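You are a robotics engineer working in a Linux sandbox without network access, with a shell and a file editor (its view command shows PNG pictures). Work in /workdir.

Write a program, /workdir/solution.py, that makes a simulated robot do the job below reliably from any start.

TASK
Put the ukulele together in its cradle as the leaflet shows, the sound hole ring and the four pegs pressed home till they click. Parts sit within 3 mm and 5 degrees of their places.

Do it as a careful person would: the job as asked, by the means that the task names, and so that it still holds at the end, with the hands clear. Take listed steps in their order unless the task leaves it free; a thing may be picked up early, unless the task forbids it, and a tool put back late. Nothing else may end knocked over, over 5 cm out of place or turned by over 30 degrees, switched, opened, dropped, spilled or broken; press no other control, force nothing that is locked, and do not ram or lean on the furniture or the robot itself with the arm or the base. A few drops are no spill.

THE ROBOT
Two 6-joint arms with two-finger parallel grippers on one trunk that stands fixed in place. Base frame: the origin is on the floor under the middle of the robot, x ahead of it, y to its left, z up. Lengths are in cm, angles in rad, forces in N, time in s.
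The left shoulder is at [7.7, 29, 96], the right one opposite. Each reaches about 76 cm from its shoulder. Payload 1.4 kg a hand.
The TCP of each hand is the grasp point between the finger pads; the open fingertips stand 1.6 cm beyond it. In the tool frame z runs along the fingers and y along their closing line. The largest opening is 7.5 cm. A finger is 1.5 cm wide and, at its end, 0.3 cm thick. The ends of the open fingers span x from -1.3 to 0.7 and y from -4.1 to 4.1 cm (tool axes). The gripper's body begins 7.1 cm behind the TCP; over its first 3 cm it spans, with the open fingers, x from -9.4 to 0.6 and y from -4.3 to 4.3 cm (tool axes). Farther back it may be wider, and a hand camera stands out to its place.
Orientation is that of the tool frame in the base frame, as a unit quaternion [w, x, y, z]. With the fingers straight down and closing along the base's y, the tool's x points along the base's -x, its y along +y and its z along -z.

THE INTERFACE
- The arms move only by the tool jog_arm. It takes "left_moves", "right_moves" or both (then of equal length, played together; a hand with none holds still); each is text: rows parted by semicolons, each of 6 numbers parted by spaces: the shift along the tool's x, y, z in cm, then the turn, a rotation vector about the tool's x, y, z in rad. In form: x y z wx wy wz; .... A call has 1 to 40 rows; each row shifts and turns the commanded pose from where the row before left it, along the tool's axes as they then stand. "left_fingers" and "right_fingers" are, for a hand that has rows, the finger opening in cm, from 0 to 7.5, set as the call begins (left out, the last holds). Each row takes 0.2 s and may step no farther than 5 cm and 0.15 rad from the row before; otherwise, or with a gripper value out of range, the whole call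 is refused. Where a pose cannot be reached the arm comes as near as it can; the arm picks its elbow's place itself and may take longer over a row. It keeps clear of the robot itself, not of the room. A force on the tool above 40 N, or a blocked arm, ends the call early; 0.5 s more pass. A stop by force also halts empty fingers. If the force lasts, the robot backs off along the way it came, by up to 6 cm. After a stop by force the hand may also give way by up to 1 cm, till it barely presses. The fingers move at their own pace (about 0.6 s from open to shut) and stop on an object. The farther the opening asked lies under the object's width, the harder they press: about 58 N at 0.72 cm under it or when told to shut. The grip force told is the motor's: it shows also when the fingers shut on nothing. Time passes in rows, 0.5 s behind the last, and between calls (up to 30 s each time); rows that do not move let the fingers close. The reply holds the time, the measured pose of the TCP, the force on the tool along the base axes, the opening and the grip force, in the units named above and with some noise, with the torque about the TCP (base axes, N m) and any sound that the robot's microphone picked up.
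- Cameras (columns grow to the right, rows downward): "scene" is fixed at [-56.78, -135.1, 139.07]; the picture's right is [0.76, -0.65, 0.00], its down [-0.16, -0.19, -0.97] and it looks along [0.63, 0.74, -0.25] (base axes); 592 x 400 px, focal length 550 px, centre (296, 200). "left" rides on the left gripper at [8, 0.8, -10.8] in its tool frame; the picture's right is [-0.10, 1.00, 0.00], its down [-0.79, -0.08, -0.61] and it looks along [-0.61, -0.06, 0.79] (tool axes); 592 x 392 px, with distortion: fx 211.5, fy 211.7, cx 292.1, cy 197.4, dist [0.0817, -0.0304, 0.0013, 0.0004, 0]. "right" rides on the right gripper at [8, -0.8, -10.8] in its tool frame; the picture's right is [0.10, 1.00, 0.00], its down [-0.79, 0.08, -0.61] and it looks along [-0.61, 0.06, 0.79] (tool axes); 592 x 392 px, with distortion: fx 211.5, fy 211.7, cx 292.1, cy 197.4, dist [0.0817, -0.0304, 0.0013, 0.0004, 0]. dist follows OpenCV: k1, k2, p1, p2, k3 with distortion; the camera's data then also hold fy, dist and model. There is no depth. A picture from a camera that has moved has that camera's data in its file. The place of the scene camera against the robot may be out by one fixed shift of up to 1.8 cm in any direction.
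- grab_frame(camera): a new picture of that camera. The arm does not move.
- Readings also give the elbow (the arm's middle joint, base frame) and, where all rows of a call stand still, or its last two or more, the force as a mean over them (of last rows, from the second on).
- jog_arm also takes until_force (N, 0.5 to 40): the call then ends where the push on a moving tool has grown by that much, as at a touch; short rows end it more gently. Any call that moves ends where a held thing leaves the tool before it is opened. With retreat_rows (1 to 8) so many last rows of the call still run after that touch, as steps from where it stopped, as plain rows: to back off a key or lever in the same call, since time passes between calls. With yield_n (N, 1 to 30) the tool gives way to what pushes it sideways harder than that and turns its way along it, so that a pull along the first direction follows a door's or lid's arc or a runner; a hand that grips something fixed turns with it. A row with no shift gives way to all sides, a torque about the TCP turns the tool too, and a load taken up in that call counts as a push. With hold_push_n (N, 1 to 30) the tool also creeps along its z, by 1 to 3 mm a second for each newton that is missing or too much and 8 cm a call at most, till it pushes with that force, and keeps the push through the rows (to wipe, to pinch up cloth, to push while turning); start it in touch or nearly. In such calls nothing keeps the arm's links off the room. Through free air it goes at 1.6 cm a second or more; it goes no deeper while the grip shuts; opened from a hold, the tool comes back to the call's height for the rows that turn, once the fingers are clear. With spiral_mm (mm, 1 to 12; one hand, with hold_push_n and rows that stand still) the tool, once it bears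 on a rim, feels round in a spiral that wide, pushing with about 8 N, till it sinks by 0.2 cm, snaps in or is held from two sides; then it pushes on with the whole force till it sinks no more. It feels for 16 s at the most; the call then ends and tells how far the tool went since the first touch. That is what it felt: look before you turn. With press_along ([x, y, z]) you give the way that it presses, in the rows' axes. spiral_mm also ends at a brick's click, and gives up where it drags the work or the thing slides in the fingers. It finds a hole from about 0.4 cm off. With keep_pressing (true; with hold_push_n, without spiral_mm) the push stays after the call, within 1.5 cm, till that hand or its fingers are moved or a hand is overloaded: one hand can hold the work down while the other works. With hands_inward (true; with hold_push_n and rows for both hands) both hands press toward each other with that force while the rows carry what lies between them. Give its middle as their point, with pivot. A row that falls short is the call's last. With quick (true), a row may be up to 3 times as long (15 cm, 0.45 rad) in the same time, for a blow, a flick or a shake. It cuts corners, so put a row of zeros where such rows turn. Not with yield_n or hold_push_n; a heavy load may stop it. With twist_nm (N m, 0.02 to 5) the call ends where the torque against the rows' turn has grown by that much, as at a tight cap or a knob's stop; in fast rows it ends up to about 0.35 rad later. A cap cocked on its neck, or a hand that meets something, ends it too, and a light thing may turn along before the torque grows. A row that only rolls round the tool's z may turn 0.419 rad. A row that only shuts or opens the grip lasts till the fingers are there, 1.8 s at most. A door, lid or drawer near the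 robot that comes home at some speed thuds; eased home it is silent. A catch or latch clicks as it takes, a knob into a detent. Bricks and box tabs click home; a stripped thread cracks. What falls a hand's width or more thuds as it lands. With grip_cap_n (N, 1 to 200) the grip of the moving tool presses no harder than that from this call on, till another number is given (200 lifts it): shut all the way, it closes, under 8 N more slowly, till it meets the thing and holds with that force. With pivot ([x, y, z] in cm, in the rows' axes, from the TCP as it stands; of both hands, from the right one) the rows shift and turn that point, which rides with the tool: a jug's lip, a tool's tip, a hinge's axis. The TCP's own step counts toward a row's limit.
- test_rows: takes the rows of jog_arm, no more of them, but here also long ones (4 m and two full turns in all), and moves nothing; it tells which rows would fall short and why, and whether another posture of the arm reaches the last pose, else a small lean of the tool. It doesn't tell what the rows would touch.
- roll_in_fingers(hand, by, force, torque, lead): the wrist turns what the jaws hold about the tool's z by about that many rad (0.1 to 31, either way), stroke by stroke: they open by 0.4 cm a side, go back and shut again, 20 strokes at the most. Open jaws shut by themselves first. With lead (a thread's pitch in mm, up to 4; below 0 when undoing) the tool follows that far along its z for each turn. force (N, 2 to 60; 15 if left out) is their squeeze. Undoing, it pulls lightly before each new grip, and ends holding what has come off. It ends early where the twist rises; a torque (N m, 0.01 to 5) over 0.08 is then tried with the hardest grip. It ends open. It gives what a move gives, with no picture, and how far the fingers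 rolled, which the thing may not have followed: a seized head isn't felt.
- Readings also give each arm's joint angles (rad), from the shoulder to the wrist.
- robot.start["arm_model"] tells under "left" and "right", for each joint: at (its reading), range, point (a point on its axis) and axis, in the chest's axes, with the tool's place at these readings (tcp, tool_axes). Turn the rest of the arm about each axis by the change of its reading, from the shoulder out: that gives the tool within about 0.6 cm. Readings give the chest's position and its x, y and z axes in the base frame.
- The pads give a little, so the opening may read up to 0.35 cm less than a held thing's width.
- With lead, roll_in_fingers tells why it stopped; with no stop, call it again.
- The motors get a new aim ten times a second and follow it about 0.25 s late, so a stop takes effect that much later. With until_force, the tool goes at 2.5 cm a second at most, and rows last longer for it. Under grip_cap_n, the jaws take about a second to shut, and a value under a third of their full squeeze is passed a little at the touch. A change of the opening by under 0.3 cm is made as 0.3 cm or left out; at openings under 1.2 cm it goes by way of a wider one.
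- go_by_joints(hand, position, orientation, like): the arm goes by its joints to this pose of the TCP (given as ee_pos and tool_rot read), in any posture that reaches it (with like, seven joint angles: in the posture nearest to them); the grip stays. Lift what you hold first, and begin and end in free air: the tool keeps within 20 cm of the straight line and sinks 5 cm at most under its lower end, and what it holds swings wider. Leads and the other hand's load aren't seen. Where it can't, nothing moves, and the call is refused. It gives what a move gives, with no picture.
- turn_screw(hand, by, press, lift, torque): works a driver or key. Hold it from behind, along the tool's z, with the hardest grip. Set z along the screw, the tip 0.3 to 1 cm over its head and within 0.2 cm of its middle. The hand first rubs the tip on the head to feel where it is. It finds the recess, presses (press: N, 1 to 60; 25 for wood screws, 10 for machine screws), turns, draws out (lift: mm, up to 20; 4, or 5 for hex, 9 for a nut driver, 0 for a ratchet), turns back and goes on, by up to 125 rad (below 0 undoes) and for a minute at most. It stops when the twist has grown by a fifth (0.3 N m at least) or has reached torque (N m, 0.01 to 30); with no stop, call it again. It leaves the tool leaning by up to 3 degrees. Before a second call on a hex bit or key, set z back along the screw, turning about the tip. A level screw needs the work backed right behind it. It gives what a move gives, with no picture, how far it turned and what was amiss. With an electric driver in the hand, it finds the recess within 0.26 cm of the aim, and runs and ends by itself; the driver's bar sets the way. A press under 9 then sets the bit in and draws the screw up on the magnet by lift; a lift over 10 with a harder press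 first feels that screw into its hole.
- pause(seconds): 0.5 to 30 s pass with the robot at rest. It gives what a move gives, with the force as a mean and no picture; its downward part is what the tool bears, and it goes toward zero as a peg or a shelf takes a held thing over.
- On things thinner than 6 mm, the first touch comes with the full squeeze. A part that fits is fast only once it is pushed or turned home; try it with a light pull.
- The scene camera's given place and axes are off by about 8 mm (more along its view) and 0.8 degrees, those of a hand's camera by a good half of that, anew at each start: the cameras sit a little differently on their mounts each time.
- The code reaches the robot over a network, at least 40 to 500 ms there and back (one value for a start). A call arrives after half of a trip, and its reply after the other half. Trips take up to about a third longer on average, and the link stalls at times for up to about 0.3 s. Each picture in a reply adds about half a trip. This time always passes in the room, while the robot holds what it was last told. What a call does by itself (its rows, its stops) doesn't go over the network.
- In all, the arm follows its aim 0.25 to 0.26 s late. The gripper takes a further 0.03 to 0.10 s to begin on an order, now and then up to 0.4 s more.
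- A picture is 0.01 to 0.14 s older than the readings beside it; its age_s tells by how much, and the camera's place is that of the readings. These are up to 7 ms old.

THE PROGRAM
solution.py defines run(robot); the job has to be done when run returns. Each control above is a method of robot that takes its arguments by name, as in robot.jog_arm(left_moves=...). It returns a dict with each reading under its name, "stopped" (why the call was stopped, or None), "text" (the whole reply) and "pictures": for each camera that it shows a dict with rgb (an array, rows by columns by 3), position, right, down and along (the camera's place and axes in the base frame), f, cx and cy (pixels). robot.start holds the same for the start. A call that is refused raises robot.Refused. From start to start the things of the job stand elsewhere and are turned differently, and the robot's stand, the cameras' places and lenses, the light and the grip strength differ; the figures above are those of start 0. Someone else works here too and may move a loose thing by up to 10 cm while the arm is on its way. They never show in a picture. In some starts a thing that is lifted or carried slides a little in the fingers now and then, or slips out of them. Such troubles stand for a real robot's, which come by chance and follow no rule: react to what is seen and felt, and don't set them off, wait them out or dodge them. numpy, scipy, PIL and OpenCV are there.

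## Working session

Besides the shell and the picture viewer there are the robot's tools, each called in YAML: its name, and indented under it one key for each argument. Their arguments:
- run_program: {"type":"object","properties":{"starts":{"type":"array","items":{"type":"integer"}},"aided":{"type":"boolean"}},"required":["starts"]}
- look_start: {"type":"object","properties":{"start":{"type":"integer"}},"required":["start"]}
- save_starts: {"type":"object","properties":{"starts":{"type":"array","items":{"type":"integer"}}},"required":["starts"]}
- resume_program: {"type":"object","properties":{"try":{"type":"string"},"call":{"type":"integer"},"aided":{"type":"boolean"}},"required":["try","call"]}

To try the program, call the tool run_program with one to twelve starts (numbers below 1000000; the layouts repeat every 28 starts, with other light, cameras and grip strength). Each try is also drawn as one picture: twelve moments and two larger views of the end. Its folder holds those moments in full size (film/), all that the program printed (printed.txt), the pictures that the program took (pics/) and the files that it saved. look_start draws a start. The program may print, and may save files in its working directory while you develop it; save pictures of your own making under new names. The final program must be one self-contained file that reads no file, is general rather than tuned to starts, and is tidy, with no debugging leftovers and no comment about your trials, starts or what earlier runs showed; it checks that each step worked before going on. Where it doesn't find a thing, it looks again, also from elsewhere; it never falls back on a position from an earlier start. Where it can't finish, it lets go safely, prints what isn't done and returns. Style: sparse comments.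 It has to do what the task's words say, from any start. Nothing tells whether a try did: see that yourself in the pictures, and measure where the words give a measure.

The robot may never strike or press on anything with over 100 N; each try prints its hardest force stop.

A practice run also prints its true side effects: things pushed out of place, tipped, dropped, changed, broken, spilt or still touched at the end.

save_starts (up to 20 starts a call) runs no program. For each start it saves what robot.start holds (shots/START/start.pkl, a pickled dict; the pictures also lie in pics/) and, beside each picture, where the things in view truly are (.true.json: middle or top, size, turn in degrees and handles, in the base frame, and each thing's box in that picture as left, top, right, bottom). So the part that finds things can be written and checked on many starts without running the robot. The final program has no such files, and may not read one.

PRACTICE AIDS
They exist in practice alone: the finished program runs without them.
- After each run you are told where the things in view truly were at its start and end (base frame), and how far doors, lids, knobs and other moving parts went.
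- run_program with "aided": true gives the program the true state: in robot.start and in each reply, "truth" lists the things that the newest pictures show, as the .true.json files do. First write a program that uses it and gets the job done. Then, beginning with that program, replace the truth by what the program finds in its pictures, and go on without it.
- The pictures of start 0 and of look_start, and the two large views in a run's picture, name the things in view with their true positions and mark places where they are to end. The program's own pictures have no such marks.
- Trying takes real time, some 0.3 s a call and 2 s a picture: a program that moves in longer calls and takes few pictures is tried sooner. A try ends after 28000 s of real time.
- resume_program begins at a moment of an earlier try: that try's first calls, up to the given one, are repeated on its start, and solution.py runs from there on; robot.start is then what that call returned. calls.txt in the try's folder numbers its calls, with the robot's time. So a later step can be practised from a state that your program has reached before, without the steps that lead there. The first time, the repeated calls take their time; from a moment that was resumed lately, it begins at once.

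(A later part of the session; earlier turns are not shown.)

```bash
cd /workdir/dev; wc src/*; cat src/a_base.py src/d_arm.py
```

```text
    76    245   1800 src/a_base.py
   268   1582  12957 src/b_shapes.py
   193   1459  10793 src/c_vision.py
   253   1759  13052 src/d_arm.py
   124   1004   7613 src/e_find.py
   166   1186   8451 src/f_parts.py
   185   1372   9965 src/g_space.py
   281   1956  16007 src/h_scene.py
   234   1357  11731 src/i_hands.py
   247   1081  10862 src/j_job.py
  2027  13001 103231 total
"""Assembles the ukulele kit.

Lengths are in cm. The world frame is the work board's: its origin lies on the board under the
middle of the body, x points away from the robot, y to the body's tail, z up.
"""
import collections
import copy
import itertools

import cv2
import numpy as np
from scipy.spatial import ConvexHull, cKDTree
from scipy.spatial.transform import Rotation

DEG = np.pi / 180
X, Y, Z = np.eye(3)


def rot(vector):
    return Rotation.from_rotvec(vector).as_matrix()


def rotvec(matrix):
    return Rotation.from_matrix(matrix).as_rotvec()


def pose(place=(0, 0, 0), turn=None):
    T = np.eye(4)
    T[:3, 3] = place
    if turn is not None:
        T[:3, :3] = turn
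    return T


def inv(T):
    return pose(-T[:3, :3].T @ T[:3, 3], T[:3, :3].T)


def step(d):
    return pose(d[:3], rot(d[3:]))


def gap(A, B):
    """The shift and turn, in A's axes, that lead from pose A to pose B."""
    D = inv(A) @ B
    return np.r_[D[:3, 3], rotvec(D[:3, :3])]


def apply(T, points):
    return np.asarray(points, float) @ T[:3, :3].T + T[:3, 3]


def backed(T, distance):
    return T @ pose(-distance * Z)


def moved(T, by):
    return pose(by) @ T


def norm(vectors):
    return np.linalg.norm(vectors, axis=-1)


def unit(vectors):
    return vectors / (norm(vectors)[..., None] + 1e-12)


def spread(shift, turn):
    """Covariance of a pose from deviations in cm and degrees."""
    return np.diag(np.r_[np.broadcast_to(shift, 3), np.broadcast_to(turn, 3) * DEG] ** 2)


LOG = open('log.txt', 'w') if __name__ != 'S' else None #DEV
def log(*a): #DEV
    if LOG: print(*[np.array2string(np.asarray(x), precision=2, suppress_small=True, max_line_width=200, floatmode='fixed') if isinstance(x, (float, np.ndarray, np.floating)) else x for x in a], file=LOG, flush=True) #DEV
# ---------------------------------------------------------------- arms

LINKS, ELBOW_SET, TOOL = np.array([26.39, 25.22, 7.38]), .2407, np.array([4.4, 0, 16.63])
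LIMITS = np.array([(-2.583, 1.17), (-1.535, 2.059), (ELBOW_SET, 3.054), (-1.535, 1.535), (.035, 3.106), (-2.059, 2.059)])
STIFFNESS = np.array([8000, 8000, 8000, 1000, 1000, 1000])  # N cm per rad
FRICTION = np.array([5.5, 12, 4.5, 4, 4.5, 5]) / 1000  # rad by which a joint trails its command
PLAY = np.array([1.2, 1.5, 2, 4.5, 4.5, 3]) / 1000
SWIVEL, BACKLASH = np.eye(6)[0], .0027
SIDES = dict(left=1, right=-1)


class Trouble(Exception):
    """A step went wrong; the job looks anew and tries again."""


def shoulder(side):
    return np.array([6, 30 * side, 95.98])


def forward(side, q):
    swivel, pitch = rot(-side * q[0] * Z), np.cumsum(q[1:4]) - (0, ELBOW_SET, 0)
    wrist = shoulder(side) + swivel @ (2 + LINKS @ np.sin(pitch), 0, LINKS @ np.cos(pitch))
    R = swivel @ rot(pitch[2] * Y) @ rot(-side * (q[4] - np.pi / 2) * X) @ rot(-side * q[5] * Z)
    return pose(wrist + R @ TOOL, R)


def backward(side, T):
    """Joint angles for one or many tool poses; the elbow is straight where a pose is too far."""
    R = T[..., :3, :3]
    x, y, z = np.moveaxis(T[..., :3, 3] - R @ TOOL - shoulder(side), -1, 0)
    swivel = np.arctan2(y, x)
    c, s = np.cos(swivel)[..., None], np.sin(swivel)[..., None]
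    out, across = c * R[..., 0, :] + s * R[..., 1, :], c * R[..., 1, :] - s * R[..., 0, :]
    pitch = (np.arctan2(out[..., 2], R[..., 2, 2]) + np.pi / 2) % (2 * np.pi) - np.pi / 2
    r, z = np.hypot(x, y) - 2 - LINKS[2] * np.sin(pitch), z - LINKS[2] * np.cos(pitch)
    a, b = LINKS[:2]
    bend = np.arccos(np.clip((r * r + z * z - a * a - b * b) / (2 * a * b), -1, 1))
    lift = np.arctan2(r, z) - np.arctan2(b * np.sin(bend), a + b * np.cos(bend))
    return np.stack([-side * swivel, lift, bend + ELBOW_SET, pitch - lift - bend - ELBOW_SET,
                     np.pi / 2 + side * np.arcsin(np.clip(across[..., 2], -1, 1)),
                     -side * np.arctan2(across[..., 0], across[..., 1])], -1)


def leeway(q):
    """How far, in rad, the nearest joint is from its limit; the elbow has to stay a little bent."""
    return np.minimum(q - LIMITS[:, 0] - (0, 0, .2, 0, 0, 0), LIMITS[:, 1] - q).min(-1)


def jacobian(function, x):
    T = function(x)
    return np.array([gap(T, function(x + 1e-5 * e)) for e in np.eye(len(x))]).T / 1e-5


def leaning(heading, lean):
    """The tool's turn with the camera behind the fingers, which lean forward from straight down."""
    return rot(heading * Z) @ rot(-lean * Y) @ np.diag([-1., 1, -1])


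def camera_pose(picture):
    axes = Rotation.from_matrix(np.array([picture['right'], picture['down'], picture['along']]).T)
    return pose(picture['position'], axes.as_matrix())


def eased(count):
    return (1 - np.cos(np.arange(1, count + 1) * np.pi / count)) / 2


class Arm:
    """One arm. Its true pose is the read one plus errors that are learnt from every picture:
    the base's place, joint offsets, the tool's seat, the swivel's backlash and the joints' momentary play.

    `aim` holds the joint angles that the present command would give in free air;
    `exit`, while the hand is at work, the shift that takes it clear.
    """

    def __init__(self, robot, name):
        self.robot, self.name, self.side = robot, name, SIDES[name]
        self.errors = np.r_[-59, -13, -74.9, np.zeros(19)]
        self.cov = np.diag(np.r_[10, 10, .6, .02, .02, .02, .07, .05, .05, [.1] * 3, [.008] * 3, .001, PLAY] ** 2)
        self.swivel = self.slack = 0
        self.read(robot.start)
        self.aim, self.lead, self.held, self.heard = self.q, np.zeros(6), None, ''
        self.exit, self.mismatches = None, 0
        self.mount = inv(forward(self.side, self.q - BACKLASH * self.slack * SWIVEL)) @ camera_pose(robot.start['pictures'][name])

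    def read(self, reply):
        self.opening = reply[self.name + '_opening']
        q = np.delete(reply[self.name + '_joint angles'], 2)
        J = jacobian(lambda q: pose(forward(self.side, q)[:3, 3]), q)[:3]
        q += J.T @ np.linalg.solve(J @ J.T + 200 * np.eye(3), reply[self.name + '_ee_pos'] - forward(self.side, q)[:3, 3])
        self.slack = np.clip(self.slack - (q[0] - self.swivel) / max(BACKLASH + self.errors[15], .0005), -1, 1)
        self.swivel, self.q = q[0], q + BACKLASH * self.slack * SWIVEL

    def offsets(self, errors):
        return errors[3:9] + errors[15] * self.slack * SWIVEL + errors[16:]

    def pose_at(self, q, errors=None):
        e = self.errors if errors is None else errors
        return moved(forward(self.side, q + self.offsets(e)) @ step(e[9:15]), e[:3])

    @property
    def T(self):
        return self.pose_at(self.q)

    def joints(self, T):
        T = T @ inv(step(self.errors[9:15]))
        T[..., :3, 3] -= self.errors[:3]
        q = backward(self.side, T)
        return np.where(q[..., 2:3] > ELBOW_SET, q - self.offsets(self.errors), q)

    def doubt(self):
        H = jacobian(lambda e: self.pose_at(self.q, e), self.errors)
        return H, H @ self.cov @ H.T

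    def learn(self, T, cov):
        self.errors[16:] = 0
        H, before = self.doubt()
        before = before + spread(.003, .01)
        for _ in range(4):
            self.errors = self.errors + self.cov @ H.T @ np.linalg.solve(before, gap(self.T, T))
        after = self.cov - self.cov @ H.T @ np.linalg.solve(before + cov + spread(.05, .1), H @ self.cov)
        self.cov[:16, :16] = after[:16, :16]

    def rebased(self, M):
        """The errors for a world frame whose points are M times the present ones."""
        errors, place = self.errors.copy(), shoulder(self.side) + self.errors[:3]
        errors[:3] += apply(M, place) - place
        errors[3] -= self.side * rotvec(M[:3, :3])[2]
        return errors

    def unlearn(self):
        self.cov[:4, :4] += np.diag([1.2, 1.2, .1, .025]) ** 2

    def send(self, commands, opening, rest):
        poses = [forward(self.side, commands[0])]
        for a, b in zip(commands, commands[1:]):
            d = gap(forward(self.side, a), forward(self.side, b))
            poses += [forward(self.side, c) for c in np.linspace(a, b, 2 + int(max(norm(d[:3]) / 4, norm(d[3:]) / .13)))[1:]]
        rows = [gap(A, B) for A, B in zip(poses, poses[1:])] + [np.zeros(6)] * rest
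        fingers = {} if opening is None else {self.name + '_fingers': float(np.clip(opening, 0, 7.5))}
        for k in range(0, len(rows), 40):
            text = ';'.join(' '.join('%.5f' % n for n in row) for row in rows[k:k + 40])
            reply = self.robot.jog_arm(**{self.name + '_moves': text}, **fingers)
            self.read(reply)
            self.heard += reply['text'].lower()
            [log('    !', l) for l in reply['text'].split('\n') if not l.strip().startswith(('left_', 'right_', 'time_s', 'chest', 'left joints allow', 'right joints allow', 'stops so far', 'head pan', 'truth'))] #DEV
            if reply['stopped'] or 'as far as the arm can' in reply['text']:
                self.aim, self.lead = self.q, np.zeros(6)
                if "robot's body" in reply['text']:
                    self.exit = np.array([4, 2 * self.side, 1.])
                raise Trouble('the %s arm was stopped: %s' % (self.name, reply['stopped'] or 'out of reach'))

    def drive(self, path, opening=None, rest=1, loaded=False):
        """Follows joint angles, leading each joint by its friction."""
        start, commands = self.q, [self.aim + self.lead]
        for q in path:
            self.lead = np.clip(self.lead + 3 * (q - self.aim), -FRICTION, FRICTION)
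            self.aim = q
            commands.append(q + self.lead)
        self.send(commands, opening, rest)
        if not loaded:
            moved = ((self.q - start) * np.sign(self.lead) > .002) & (abs(self.lead) > .9 * FRICTION)
            self.lead = np.where(moved, self.lead, np.clip(self.lead + self.aim - self.q, -FRICTION, FRICTION))
            self.aim = self.q

    def swing(self, q, opening=None):
        d = gap(self.T, self.pose_at(q))
        count = 2 + int(max(norm(d[:3]) / 2.5, norm(d[3:]) / .085, abs(q - self.q).max() / .085))
        self.drive(self.aim + eased(count)[:, None] * (q - self.aim), opening, rest=2)

    def line(self, T, pace=1., opening=None, loaded=False):
        start = self.pose_at(self.aim)
        d = gap(start, T)
        count = 1 + int(max(norm(d[:3]) / pace, norm(d[3:]) / (.05 * pace)))
        path = self.joints(np.array([start @ step(share * d) for share in eased(count)]))
        if leeway(path[-1]) < -.15:
            raise Trouble('a pose is out of reach of the %s arm' % self.name)
        self.drive(path, opening, loaded=loaded)

    def miss(self, T, points, way):
        """How far points of the tool are from where pose T wants them; less counts along the way."""
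        off = apply(self.T, points) - apply(T, points)
        return max(norm(off - .7 * np.outer(off @ way, way)).max(), 4 * norm(gap(T, self.T)[3:]))

    def settle(self, T, points, way, tolerance, tries=8):
        for k in range(tries):
            if self.miss(T, points, way) < tolerance * (1 + k / tries):
                return
            self.line(T)

    def grip(self, opening):
        self.drive([], opening, rest=2, loaded=True)

    def short_of(self, T, points, way):
        return np.mean((apply(T, points) - apply(self.T, points)) @ way)

    def advance(self, T, points, way, beyond=0., stride=.25, steer_till=-9., patience=.9):
        """Goes along the way to pose T in small steps, steering sideways until it is `steer_till` short.

        Ends `beyond` past T, or where the tool has stood still while its command went on by `patience`.
        Returns whether it was held back.
        """
        mark, stalled = self.short_of(T, points, way), 0
        while True:
            left = self.short_of(T, points, way)
            log('  adv', left, stalled, (apply(self.T, points) - apply(moved(T, -left * way), points)).ravel(), gap(T, self.T)[3:] / DEG, truth(self.held)) #DEV
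            if left < mark - .12:
                mark, stalled = left, 0
            if left < .04 - beyond or stalled > patience:
                return stalled > patience
            onward = min(stride, max(left + beyond, .15))
            stalled += onward
            here, ahead = self.joints(np.array([moved(T, -d * way) for d in (left, left - onward)]))
            self.drive([self.aim + ahead - here + .8 * (here - self.q) * (left > steer_till)], loaded=True)

    def pushes(self, T, point, way, stride, sway=0., rise=0.):
        """Pushes a point of the tool along the way toward pose T; yields after each step the force and the distance left.

        What the tool falls short of each step turns into force. The soft joints are commanded ahead by what
        that force bends them, so the push stays straight. `sway` rocks the tool about the point when it sticks,
        and `rise` is the share of the force that is added upward.
        """
        line = lambda left, tilt=0 * Z: moved(T, -left * way) @ pose(point, rot(T[:3, :3].T @ tilt)) @ pose(-point)
        left, force = self.short_of(T, point[None], way), 0
        offset, side = self.q - self.joints(line(left)), unit(np.cross(way, (1, 1, 0)))
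        while True:
            J = jacobian(lambda q: pose(apply(self.pose_at(q), point)), self.q)[:3]
            bend = J.T @ (way + rise * Z) / STIFFNESS
            tilts = [sway * rot(a * way) @ side for a in np.arange(9) * np.pi / 4 if sway and force > 2.5] + [0 * Z]
            self.drive(self.joints(np.array([line(left - stride, tilt) for tilt in tilts])) + offset + force * bend, loaded=True)
            before, left = left, self.short_of(T, point[None], way)
            force = max(force + (stride - before + left) / (way @ J @ (J.T @ way / STIFFNESS)), 0)
            log('  press', self.name[0], force, left, apply(self.T, point) - apply(line(left), point), T[:3, :3] @ gap(T, self.T)[3:] / DEG, truth(self.held)) #DEV
            yield force, left

    def press(self, T, point, way, limit, beyond=.3, stride=.4, sway=0.):
        """Pushes till the point is `beyond` pose T, meets `limit` N or clicks; returns whether it clicked."""
        self.heard = ''
        for force, left in self.pushes(T, point, way, stride, sway):
            if force > limit or left < -beyond or self.clicked():
                return self.clicked()

    def clicked(self):
        return 'snap' in self.heard or 'click' in self.heard

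    def relax(self):
        while abs(self.aim - self.q).max() > .04:
            self.drive(np.linspace(self.aim, self.q, 4)[1:], loaded=True)
        self.drive([self.q])
TRUTH = {} #DEV
def truth(part): #DEV
    t = sorted([t for t in TRUTH.get('now', []) if part and t['name'].endswith(part.name)], key=lambda t: -t['centre'][2])[:1] + [t for t in TRUTH.get('now', []) if t['name'].endswith(TRUTH.get('also', ('?',)))] #DEV
    return ' '.join('T%s y%s t%s' % (t['centre'], t['yaw'], t['tilt']) for t in t) #DEV
```

```bash
cd /workdir/dev; cat src/i_hands.py
```

```text
# ---------------------------------------------------------------- handling

class Hands(Scene):
    """The moves that touch things."""

    def take_hold(self, arm, T, width, name):
        way = T[:3, 2]
        arm.exit = -3.5 * way
        arm.settle(backed(T, 1.6), FINGERTIPS, way, .08)
        if arm.advance(T, FINGERTIPS, way, stride=.45) and arm.short_of(T, FINGERTIPS, way) > .3:
            raise Trouble('the fingers met something beside the %s' % name)
        arm.relax()
        arm.settle(T, FINGERTIPS, 0 * way, .1, 3)
        arm.grip(0)
        log('gripped', name, width, arm.opening, gap(T, arm.T) * (1, 1, 1, 57, 57, 57)) #DEV
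        if not width - .55 < arm.opening < width + .3 or arm.opening < .08:
            raise Trouble('the %s was missed' % name)
        arm.relax()

    def pick(self, arm, part, grasp):
        grasps = GRASPS[part.name]
        G, width, planned = grasps.T[grasp], grasps.width[grasp], part.T @ grasps.T[grasp]
        self.travel(arm, backed(planned, HOVER), opening_for(width, GAP + .4))
        part.loosen(.3, 3)
        view = self.look(arm, part)
        if part.name == 'bridge':
            self.face(part, view)
        if part.name == 'ring':
            part.T = min((part.T @ turn for turn in SYMMETRIES['ring']), key=lambda T: norm(gap(planned, T @ G)[3:]))
        change = gap(planned, part.T @ G)
        if norm(change[:3]) > 1.2 or norm(change[3:]) > 10 * DEG:
            raise Trouble('the %s lies otherwise than planned' % part.name)
        part.tried.append((arm, grasp))
        arm.line(backed(part.T @ G, 2), opening=opening_for(width))
        self.look(arm, part)
        self.take_hold(arm, part.T @ G, width, part.name)
        tip = pose(FINGERTIPS[0])
        slip = gap(tip, inv(arm.T) @ part.T @ G @ tip) * (1, 0, 1, 0, 1, 0)
        part.T, part.riding, part.flat, arm.held = tip @ step(slip) @ inv(G @ tip), True, False, part
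        part.cov, part.not_at, part.handled, arm.exit = part.doubt(.04, 1.5), [], True, 3 * Z

    def lift(self, arm):
        arm.line(moved(arm.T, 2.8 * Z), .8)
        arm.exit = None
        self.look(arm, arm.held)

    def leave(self, arm):
        """Opens the fingers a little and draws them back."""
        arm.relax()
        T, part, arm.exit = arm.T, arm.held, -3.5 * arm.T[:3, 2]
        arm.grip(min(arm.opening + 1, 7.5))
        if part:
            part.T, part.riding, part.flat, arm.held = T @ part.T, False, False, None
            part.cov = part.doubt(.12, 2.5)
        arm.line(backed(arm.T, 2), .6)
        arm.line(moved(backed(arm.T, 2), Z), 1.5, opening=max(arm.opening, 4))
        arm.exit = None

    def put_down(self, arm, spot):
        part = arm.held
        self.travel(arm, moved(spot @ inv(part.T), 2 * Z))
        if part.found:
            self.look(arm, part)
        arm.exit = 3 * Z
        arm.advance(spot @ inv(part.T), FINGERTIPS, -Z, .2, .35, patience=.6)
        self.leave(arm)
        self.look(arm, part)

    def lay_aside(self, arm):
        space, part = self.space(), arm.held
        spots, cost = free_spots(part, space)
        tool = spots @ inv(part.T)
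        cost = cost + strain(arm, [tool, backed(tool, 4)], [(space, moved(tool, .3 * Z), min(arm.opening + 1, 7.5))]).clip(0, 50)
        cost = cost + 50 * (leeway(arm.joints(tool)) < 0) + .03 * norm(tool[:, :3, 3] - arm.T[:3, 3])
        if not len(cost):
            raise Trouble('there is no room for the %s' % part.name)
        self.put_down(arm, spots[cost.argmin()])

    def insert(self, arm, seat, turn):
        """Brings the held part over or before its seat and feels it in."""
        part, way = arm.held, seat.way
        goal = lambda: seat.T @ turn @ inv(part.T)
        hover = lambda gap: moved(goal(), -(seat.entry + gap) * way)
        probes = lambda: apply(part.T, seat.probes)
        left = lambda: arm.short_of(goal(), probes(), way)
        focus = [part] + [self.neck] * (part.name in ('nut', 'peg'))
        self.travel(arm, moved(hover(1.5), -5.5 * X * (part.name == 'fretboard')))
        self.look(arm, part, *[self.neck] * (seat.carrier is self.neck))
        if part.name == 'fretboard':
            arm.line(hover(1.2))
        for attempt in range(6):
            off = np.cross(self.random.normal(0, .02 * min(attempt, 4), 3), way) - .28 * Y * (part.name == 'nut')
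            if attempt % 2 == 0 or seat.entry > 2:
                arm.line(hover(.45))
                arm.settle(hover(.45), probes(), way, .1, 4)
                self.look(arm, *focus)
            arm.settle(moved(hover(.35), off), probes(), way, .04)
            arm.exit = -(seat.entry + 1) * way
            log('poke', off, truth(part)) #DEV
            if part.name == 'peg':
                arm.advance(moved(hover(-3.6), off), probes(), way, 0, .35, patience=.6)
            elif part.name == 'neck':
                arm.advance(moved(hover(-.6), off), probes(), way, 0, .25, .4, .45)
            elif part.name == 'nut':
                arm.advance(moved(hover(-.42), off), probes(), way, 0, .2, patience=.45)
                arm.advance(hover(-.42), probes(), Y, .18, .15, patience=.3)
                arm.advance(moved(goal(), -arm.short_of(goal(), probes(), Y) * Y), probes(), way, -.05, .2, patience=.45)
            else:
                arm.advance(moved(goal(), off), probes(), way, 0, .2, seat.entry - .3, .45)
            if seat.entry > 2:
                arm.relax()
                self.look(arm, *focus)
                log('poked', left(), gap(seat.T @ turn, arm.T @ part.T) * (1, 1, 1, 57, 57, 57), truth(part)) #DEV
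                if part.name == 'peg' and left() < seat.entry - .8:
                    return
                if part.name == 'neck' and left() < seat.entry - .3:
                    arm.press(goal(), probes().mean(0) - 2 * part.T[:3, :3] @ seat.local_way, way, 4, .3, sway=1.3 * DEG)
            log('insert', part.name, attempt, left(), (apply(goal(), probes()) - apply(arm.T, probes())).ravel(), truth(part)) #DEV
            if left() < seat.short:
                return
            arm.relax()
            arm.line(moved(arm.T, -(seat.entry + .35 - left()) * way), .5)
        raise Trouble('the %s does not go in' % part.name)

    def touch(self, arms, place, opening, alone=True):
        """Sets the fingertips of one of the arms on a place; returns the arm and its pose."""
        space, options = self.space(), []
        for arm in arms:
            turns = np.array([leaning(a * DEG, lean * DEG) for a in range(0, 360, 10) for lean in (8, 16, 24, 32, 40, 46, 52)])
            poses = np.array([pose(place() - R @ TIP, R) for R in turns])
            cost = strain(arm, [moved(poses, -1.5 * Z), moved(poses, 3 * Z)], [(space, moved(poses, .9 * Z), opening)])
            outward = unit((place() - shoulder(arm.side) - arm.errors[:3]) * (1, 1, 0))
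            cost += 1.5 * (1 + turns[:, 2, 2]) + 2 * (1 + unit(turns[:, :, 0] * (1, 1, 0)) @ outward)
            options.append((cost.min() + .02 * norm(place() - arm.T[:3, 3]), arm, turns[cost.argmin()]))
        cost, arm, R = min(options, key=lambda option: option[0])
        if np.isinf(cost):
            raise Trouble('a place cannot be pressed on')
        log('touch', arm.name, cost, R[:, 2]) #DEV
        self.travel(arm, pose(place() + 2.2 * Z - R @ TIP, R), opening, alone)
        self.look(arm)
        T, arm.exit = pose(place() - R @ TIP, R), 3.5 * Z
        arm.settle(moved(T, .9 * Z), TIP[None], -Z, .08, 4)
        arm.advance(T, TIP[None], -Z, 3, .3, patience=.5)
        return arm, T

    def withdraw(self, arm, opening=None):
        arm.relax()
        if arm.exit is not None:
            shift, arm.exit = arm.exit, None
            arm.line(moved(arm.T, shift), opening=opening)

    def press_down(self, part, seat):
        spot, opening, limit = PRESSES[part.name]
        self.arms[0].heard = self.arms[1].heard = ''
        arm, T = self.touch(self.arms, lambda: apply(part.T, spot), opening)
        seat.clicked = arm.clicked() or arm.press(T, TIP, -Z, limit, 1.5)
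        self.withdraw(arm, 5)
        return arm

    def press_peg(self, arm, seat):
        """Pushes the held peg home while the other hand keeps the neck down in its rest."""
        part, neck = arm.held, seat.carrier
        arm.exit = None
        place = lambda: apply(neck.T, (.7 * np.sign(seat.way[0]), -5.5, .56))
        helper, T = self.touch([self.other(arm)], place, 1.5, alone=False)
        helper.press(T, TIP, -Z, 9, 2.5, 1.6)
        for attempt in range(3):
            turn = min(SYMMETRIES['peg'], key=lambda turn: norm(gap(seat.T @ turn, arm.T @ part.T)[3:]))
            tip = part.T[:3, 3]
            T = pose(apply(arm.T, tip), (seat.T @ turn @ inv(part.T))[:3, :3]) @ pose(-tip)
            arm.drive([arm.joints(T)], loaded=True)
            seat.clicked = arm.press(T, tip, seat.way, 13 + attempt, seat.entry, .7)
            arm.relax()
            log('PEG', seat.clicked, truth(part)) #DEV
            if seat.clicked:
                break
            self.look(arm, part, neck)
        self.leave(arm)
        self.withdraw(helper)

    def haul(self, shifts):
        """Slides the board along x with both hands, each by its own shift. The world frame goes with the board."""
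        space, holds = self.space(), {}
        for arm, shift in zip(self.arms, shifts):
            cost, *hold = plan_haul(arm, shift, space)
            log('HAUL', arm.name, shift, cost, apply(hold[0], TIP), np.arccos(-hold[0][2, 2]) / DEG) #DEV
            if np.isfinite(cost):
                holds[arm] = shift, *hold
        if len(holds) < 2:
            raise Trouble('the board cannot be held')
        for arm, (_, T, width) in holds.items():
            self.park(arm)
        for arm, (_, T, width) in holds.items():
            self.travel(arm, backed(T, 3), opening_for(width), alone=False)
            self.look(arm)
            self.take_hold(arm, T, width, 'board')
        ends = lambda: np.array([apply(arm.T, TIP) for arm in self.arms]) * (1, 1, 0)
        before, way = ends(), np.sign(sum(shifts)) * X
        left = {arm: shift * way[0] for arm, (shift, _, _) in holds.items()}
        pushes = {arm: arm.pushes(moved(arm.T, left[arm] * way), TIP, way, 1.2, rise=.4 * (way[0] < 0)) for arm in holds}
        try:
            for arm in self.arms * 40:
                if left[arm] > max(0, left[self.other(arm)] - 2):
                    force, left[arm] = next(pushes[arm])
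                    if force > 16:
                        break
        finally:
            for arm in self.arms:
                arm.relax()
            after = ends()
            turn = np.cross(unit(before[0] - before[1]), unit(after[0] - after[1]))
            self.rebase(pose(before.mean(0), rot(-turn)) @ pose(-after.mean(0)))
        for arm in self.arms:
            self.leave(arm)
        for arm in self.arms:
            self.look(arm)
            log('HAULED', self.table.T[:2, 3], rotvec(self.table.T[:3, :3])[2] / DEG, arm.errors[:3], truth(self.body)) #DEV

    def rebase(self, M):
        for arm in self.arms:
            arm.errors = arm.rebased(M)
            arm.unlearn()
        self.table.T, self.views = M @ self.table.T, []
        for part in self.standing():
            if part.floor() == TABLE_Z:
                part.T = M @ part.T
                part.loosen(.5, 2)
            elif part.points[:, 2].min() < -.4:
                self.lose(part)


# Where a part is pressed on, how far the fingers are open for that, and the force.
PRESSES = dict(neck=((0, -.8, 0), 2, 6), fretboard=((0, -7, .56), 2, 5), nut=((0, 0, 1.1), 1.5, 4), ring=((0, 0, .32), 4.35, 18),
               bridge=((0, .6, .9), 2, 6), saddle=((0, 0, 1.1), 1.5, 4))
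```

```bash
cd /workdir/dev; cat src/j_job.py
```

```text
# ---------------------------------------------------------------- the job

NEAR = (54, 52)  # how far before the base the body's middle line may lie, at the left and at the right hand
CLICKING = ('ring', 'peg')


class Job(Hands):
    def __init__(self, robot):
        super().__init__(robot)
        self.located, self.hauls = set(), 0
        self.seats = seats_of(self.body, self.neck, self.named('bridge'))

    def survey(self):
        for arm in self.arms:
            if arm not in self.located:
                self.station(self.other(arm), *PARK)
                self.locate(arm)
                self.located.add(arm)
        for place in (0, -47, 0), (1, 21, 0):
            self.glance(place)
        for part in self.parts:
            if not part.found:
                self.find(part, 6 if part.name == 'saddle' else 14)
                log('FOUND', part.name, part.found, part.place) #DEV

    def need(self, part):
        if not part.found and not self.find(part):
            raise Trouble('the %s was not found' % part.name)

    def move(self, part, seat, later=None):
        """Picks a part up and brings it to a better spot, or into its seat; then it returns the arm."""
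        route = plan(self.arms, part, seat, self.space(part), later)
        if np.isinf(route.cost):
            part.loosen(.5, 5)
            self.look_at(part.place, part)
            raise Trouble('the %s cannot be taken' % part.name)
        arm, G = route.arm, GRASPS[part.name].T[route.grasp] #DEV
        log('ROUTE', part.name, route.cost, arm.name, 'lean/tilt', np.arcsin(G[2, :2]) / DEG, G[:3, 3], part.place, isinstance(route.target, tuple) or route.target[:3, 3]) #DEV
        arm, stuck = route.arm, part.name == 'peg' and seat.holds(part)
        self.pick(arm, part, route.grasp)
        if not stuck:
            self.lift(arm)
            if not isinstance(route.target, tuple):
                self.put_down(arm, route.target)
                part.tried = []
                return None
            arm.heard = ''
            self.insert(arm, *route.target)
            seat.clicked = arm.clicked()
        if part.name == 'peg':
            self.press_peg(arm, seat)
        else:
            self.leave(arm)
        return arm

    def clear_away(self, in_the_way, later):
        for part in self.parts:
            for _ in range(3):
                if part.last_seen is not None:
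                    self.need(part)
                if part.found and not part.seat and in_the_way(part):
                    self.move(part, next(seat for seat in self.seats if seat.kind == part.name), later)

    def bring_near(self):
        """Draws the board to where the hands reach the whole neck from above."""
        shifts = [min(near + arm.errors[0], 0) for arm, near in zip(self.arms, NEAR)]
        if shifts[1] > -2.5 or self.hauls > 3:
            return
        later = [copy.copy(arm) for arm in self.arms]
        for arm, shift in zip(later, shifts):
            arm.errors = arm.rebased(pose(-shift * X))
        self.clear_away(lambda part: part.place[0] < -21.5 or (part.points < (-22, 99, -.3)).all(1).any(), later)
        self.hauls += 1
        self.haul(shifts)
        if NEAR[1] + self.arms[1].errors[0] < -2.5:
            raise Trouble('the board is still far off')

    def clear_neck_rest(self):
        under = lambda part: part is not self.neck and (abs(part.points[:, :2] - (0, -27)) < (2.8, 15)).all(1).any()
        self.clear_away(under, self.arms)

    def fill(self, seat):
        loose = [part for part in self.parts if part.name == seat.kind and not part.seat]
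        for _ in range(6):
            part = min(loose, key=lambda part: (not part.found, not seat.holds(part), part.place[0]))
            if not seat.clicked:
                self.need(part)
                arm = self.press_down(part, seat) if seat.kind in PRESSES and seat.holds(part) else self.move(part, seat)
                if not arm:
                    continue
            log('RELEASED', part.name, seat.clicked, truth(part)) #DEV
            if seat.clicked or part is self.neck or seat.kind != 'peg' and self.confirm(part, seat, arm) and seat.kind != 'ring':
                part.seat, seat.part, part.found, part.tried = seat, part, True, []
                if part is self.neck:
                    self.look(arm, part)
                else:
                    part.move_to(seat.T)
                    seat.carrier.riders.append(part)
                return
            if seat.kind == 'peg':
                self.look(arm, part, self.neck)
        raise Trouble('the %s is not home' % seat.kind)

    def confirm(self, part, seat, arm=None):
        """Whether a part sits in its seat; it takes two pictures to say no. The first is the arm's, as it stands."""
        riders, focus, doubts = seat.carrier.riders, [self.neck] * (seat.carrier is self.neck), 0
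        for k in range(4):
            part.move_to(seat.T)
            seat.carrier.riders = riders + [part] * (part not in riders)
            try:
                view = self.look(arm, *focus) if arm and k == 0 else self.look_at(part.place, *focus)
            finally:
                seat.carrier.riders = riders
            things = self.fixtures + self.standing() + hand_things(view.opening)
            part.cov = part.doubt(.2, 2 if part.name != 'fretboard' else 1)
            share, count = view.fit(things, [part], (6, 3, 2), part.group(), 2)[part]
            there, shown = presence(view, things, part)
            log('CONFIRM', part.name, share, int(count), there, shown, np.array(seat.misfit(part)), truth(part)) #DEV
            seen = share > .55 and there > .45
            if seen and shown > .2 and seat.holds(part) and seat.misfit(part)[1] < (.45 if part.name == 'ring' else .22):
                part.move_to(seat.T)
                return True
            doubts += shown > .2
            if doubts == 2:
                break
        if not seen:
            self.lose(part)
        return False

    def inspect(self):
        """Looks at the parts that only lie in their seats, and takes any that has moved as loose again."""
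        for seat in self.seats[1:]:
            if seat.part and seat.kind not in CLICKING and not self.confirm(seat.part, seat):
                for part in seat.part.group():
                    part.seat.carrier.riders.remove(part)
                    part.seat.part, part.seat = None, None

    def askew(self):
        """The angle between the neck and the body."""
        self.look_at((0, -14, TOP), self.body, self.neck, nearest=27)
        log('ASKEW', gap(self.seats[0].T, self.neck.T) * (1, 1, 1, 57, 57, 57), gap(np.eye(4), self.body.T) * (1, 1, 1, 57, 57, 57), truth(self.neck)) #DEV
        return gap(self.seats[0].T, self.neck.T)[5]

    def straighten(self):
        """The joint has play: swings the head by a peg till the neck is in line with the body."""
        for _ in range(5):
            angle = self.askew()
            if abs(angle) < .3 * DEG:
                return
            grasps, options = GRASPS['peg'], []
            for part, arm in itertools.product([seat.part for seat in self.seats[6:8]], self.arms):
                chosen = np.flatnonzero(grasps.final)
                cost = grasps.cost[chosen] + strain_lying(arm, grasps, chosen, part.T, self.space(part))
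                options.append((cost.min(), arm, part, chosen[cost.argmin()]))
            _, arm, part, k = min(options, key=lambda option: option[0])
            self.travel(arm, backed(part.T @ grasps.T[k], 2.5), opening_for(grasps.width[k]))
            self.look(arm, self.neck)
            self.take_hold(arm, part.T @ grasps.T[k], grasps.width[k], 'peg')
            shift = angle * (part.place[1] - self.neck.T[1, 3]) * X
            arm.advance(moved(arm.T, shift), FINGERTIPS, unit(shift), 0, .2, patience=2)
            self.neck.move_to(self.neck.T @ pose(turn=rot(-angle * Z)))
            self.leave(arm)
        raise Trouble('the neck stays askew')

    def put_back(self):
        for _ in range(3):
            shifts = [apply(self.table.T, (0, y, 0))[0] for y in (20, -33)]
            if max(shifts) < 2.5:
                return
            self.haul(np.maximum(shifts, 0))

    def recover(self):
        """Gets both hands clear and empty."""
        for arm in self.arms:
            part = arm.held
            if part and arm.opening < GRASPS[part.name].width.min() / 4:
                self.lose(part)
                part.T, part.riding, arm.held = arm.T @ part.T, False, None
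            if arm.held and arm.exit is None and any(seat.holds(self.placed(arm)) for seat in self.seats if seat.kind == part.name):
                self.leave(arm)
            if not arm.held and arm.exit is not None:
                arm.relax()
                arm.grip(min(arm.opening + 1, 7.5))
            self.withdraw(arm)
        for arm in self.arms:
            if arm.held:
                self.lay_aside(arm)
            if arm.mismatches > 1:
                self.park(self.other(arm))
                self.park(arm)
                arm.unlearn()
                self.locate(arm)

    @staticmethod
    def placed(arm):
        part = copy.copy(arm.held)
        part.T = arm.T @ part.T
        return part

    def attempt(self, step, *arguments, tries=8):
        for k in range(tries):
            try:
                if k:
                    self.recover()
                step(*arguments)
                checkpoint(self) #DEV
                return
            except (Trouble, self.robot.Refused) as trouble:
                log('TROUBLE', step.__name__, trouble) #DEV
                reason = trouble
        raise Trouble(reason)

    def assemble(self):
        self.attempt(self.survey)
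        self.attempt(self.bring_near)
        if not self.neck.seat:
            self.attempt(self.clear_neck_rest)
        for _ in range(3):
            for seat in self.seats:
                if not seat.part:
                    self.attempt(self.fill, seat, tries=10)
            self.attempt(self.straighten)
            self.attempt(self.inspect)
            if all(seat.part for seat in self.seats):
                return

    def finish(self):
        self.recover()
        self.put_back()
        if all(seat.part for seat in self.seats):
            self.straighten()

    def rest(self):
        self.recover()
        for arm in self.arms:
            self.park(arm)


def run(robot):
    job = Job(robot)
    for phase in (job.assemble, lambda: job.attempt(job.finish, tries=4), lambda: job.attempt(job.rest, tries=3)):
        try:
            phase()
        except Trouble as trouble:
            print('Gave up:', trouble)
    missing = [seat.kind for seat in job.seats if not seat.part]
    print('Not fitted: ' + ', '.join(missing) if missing else 'The ukulele is put together.')
```

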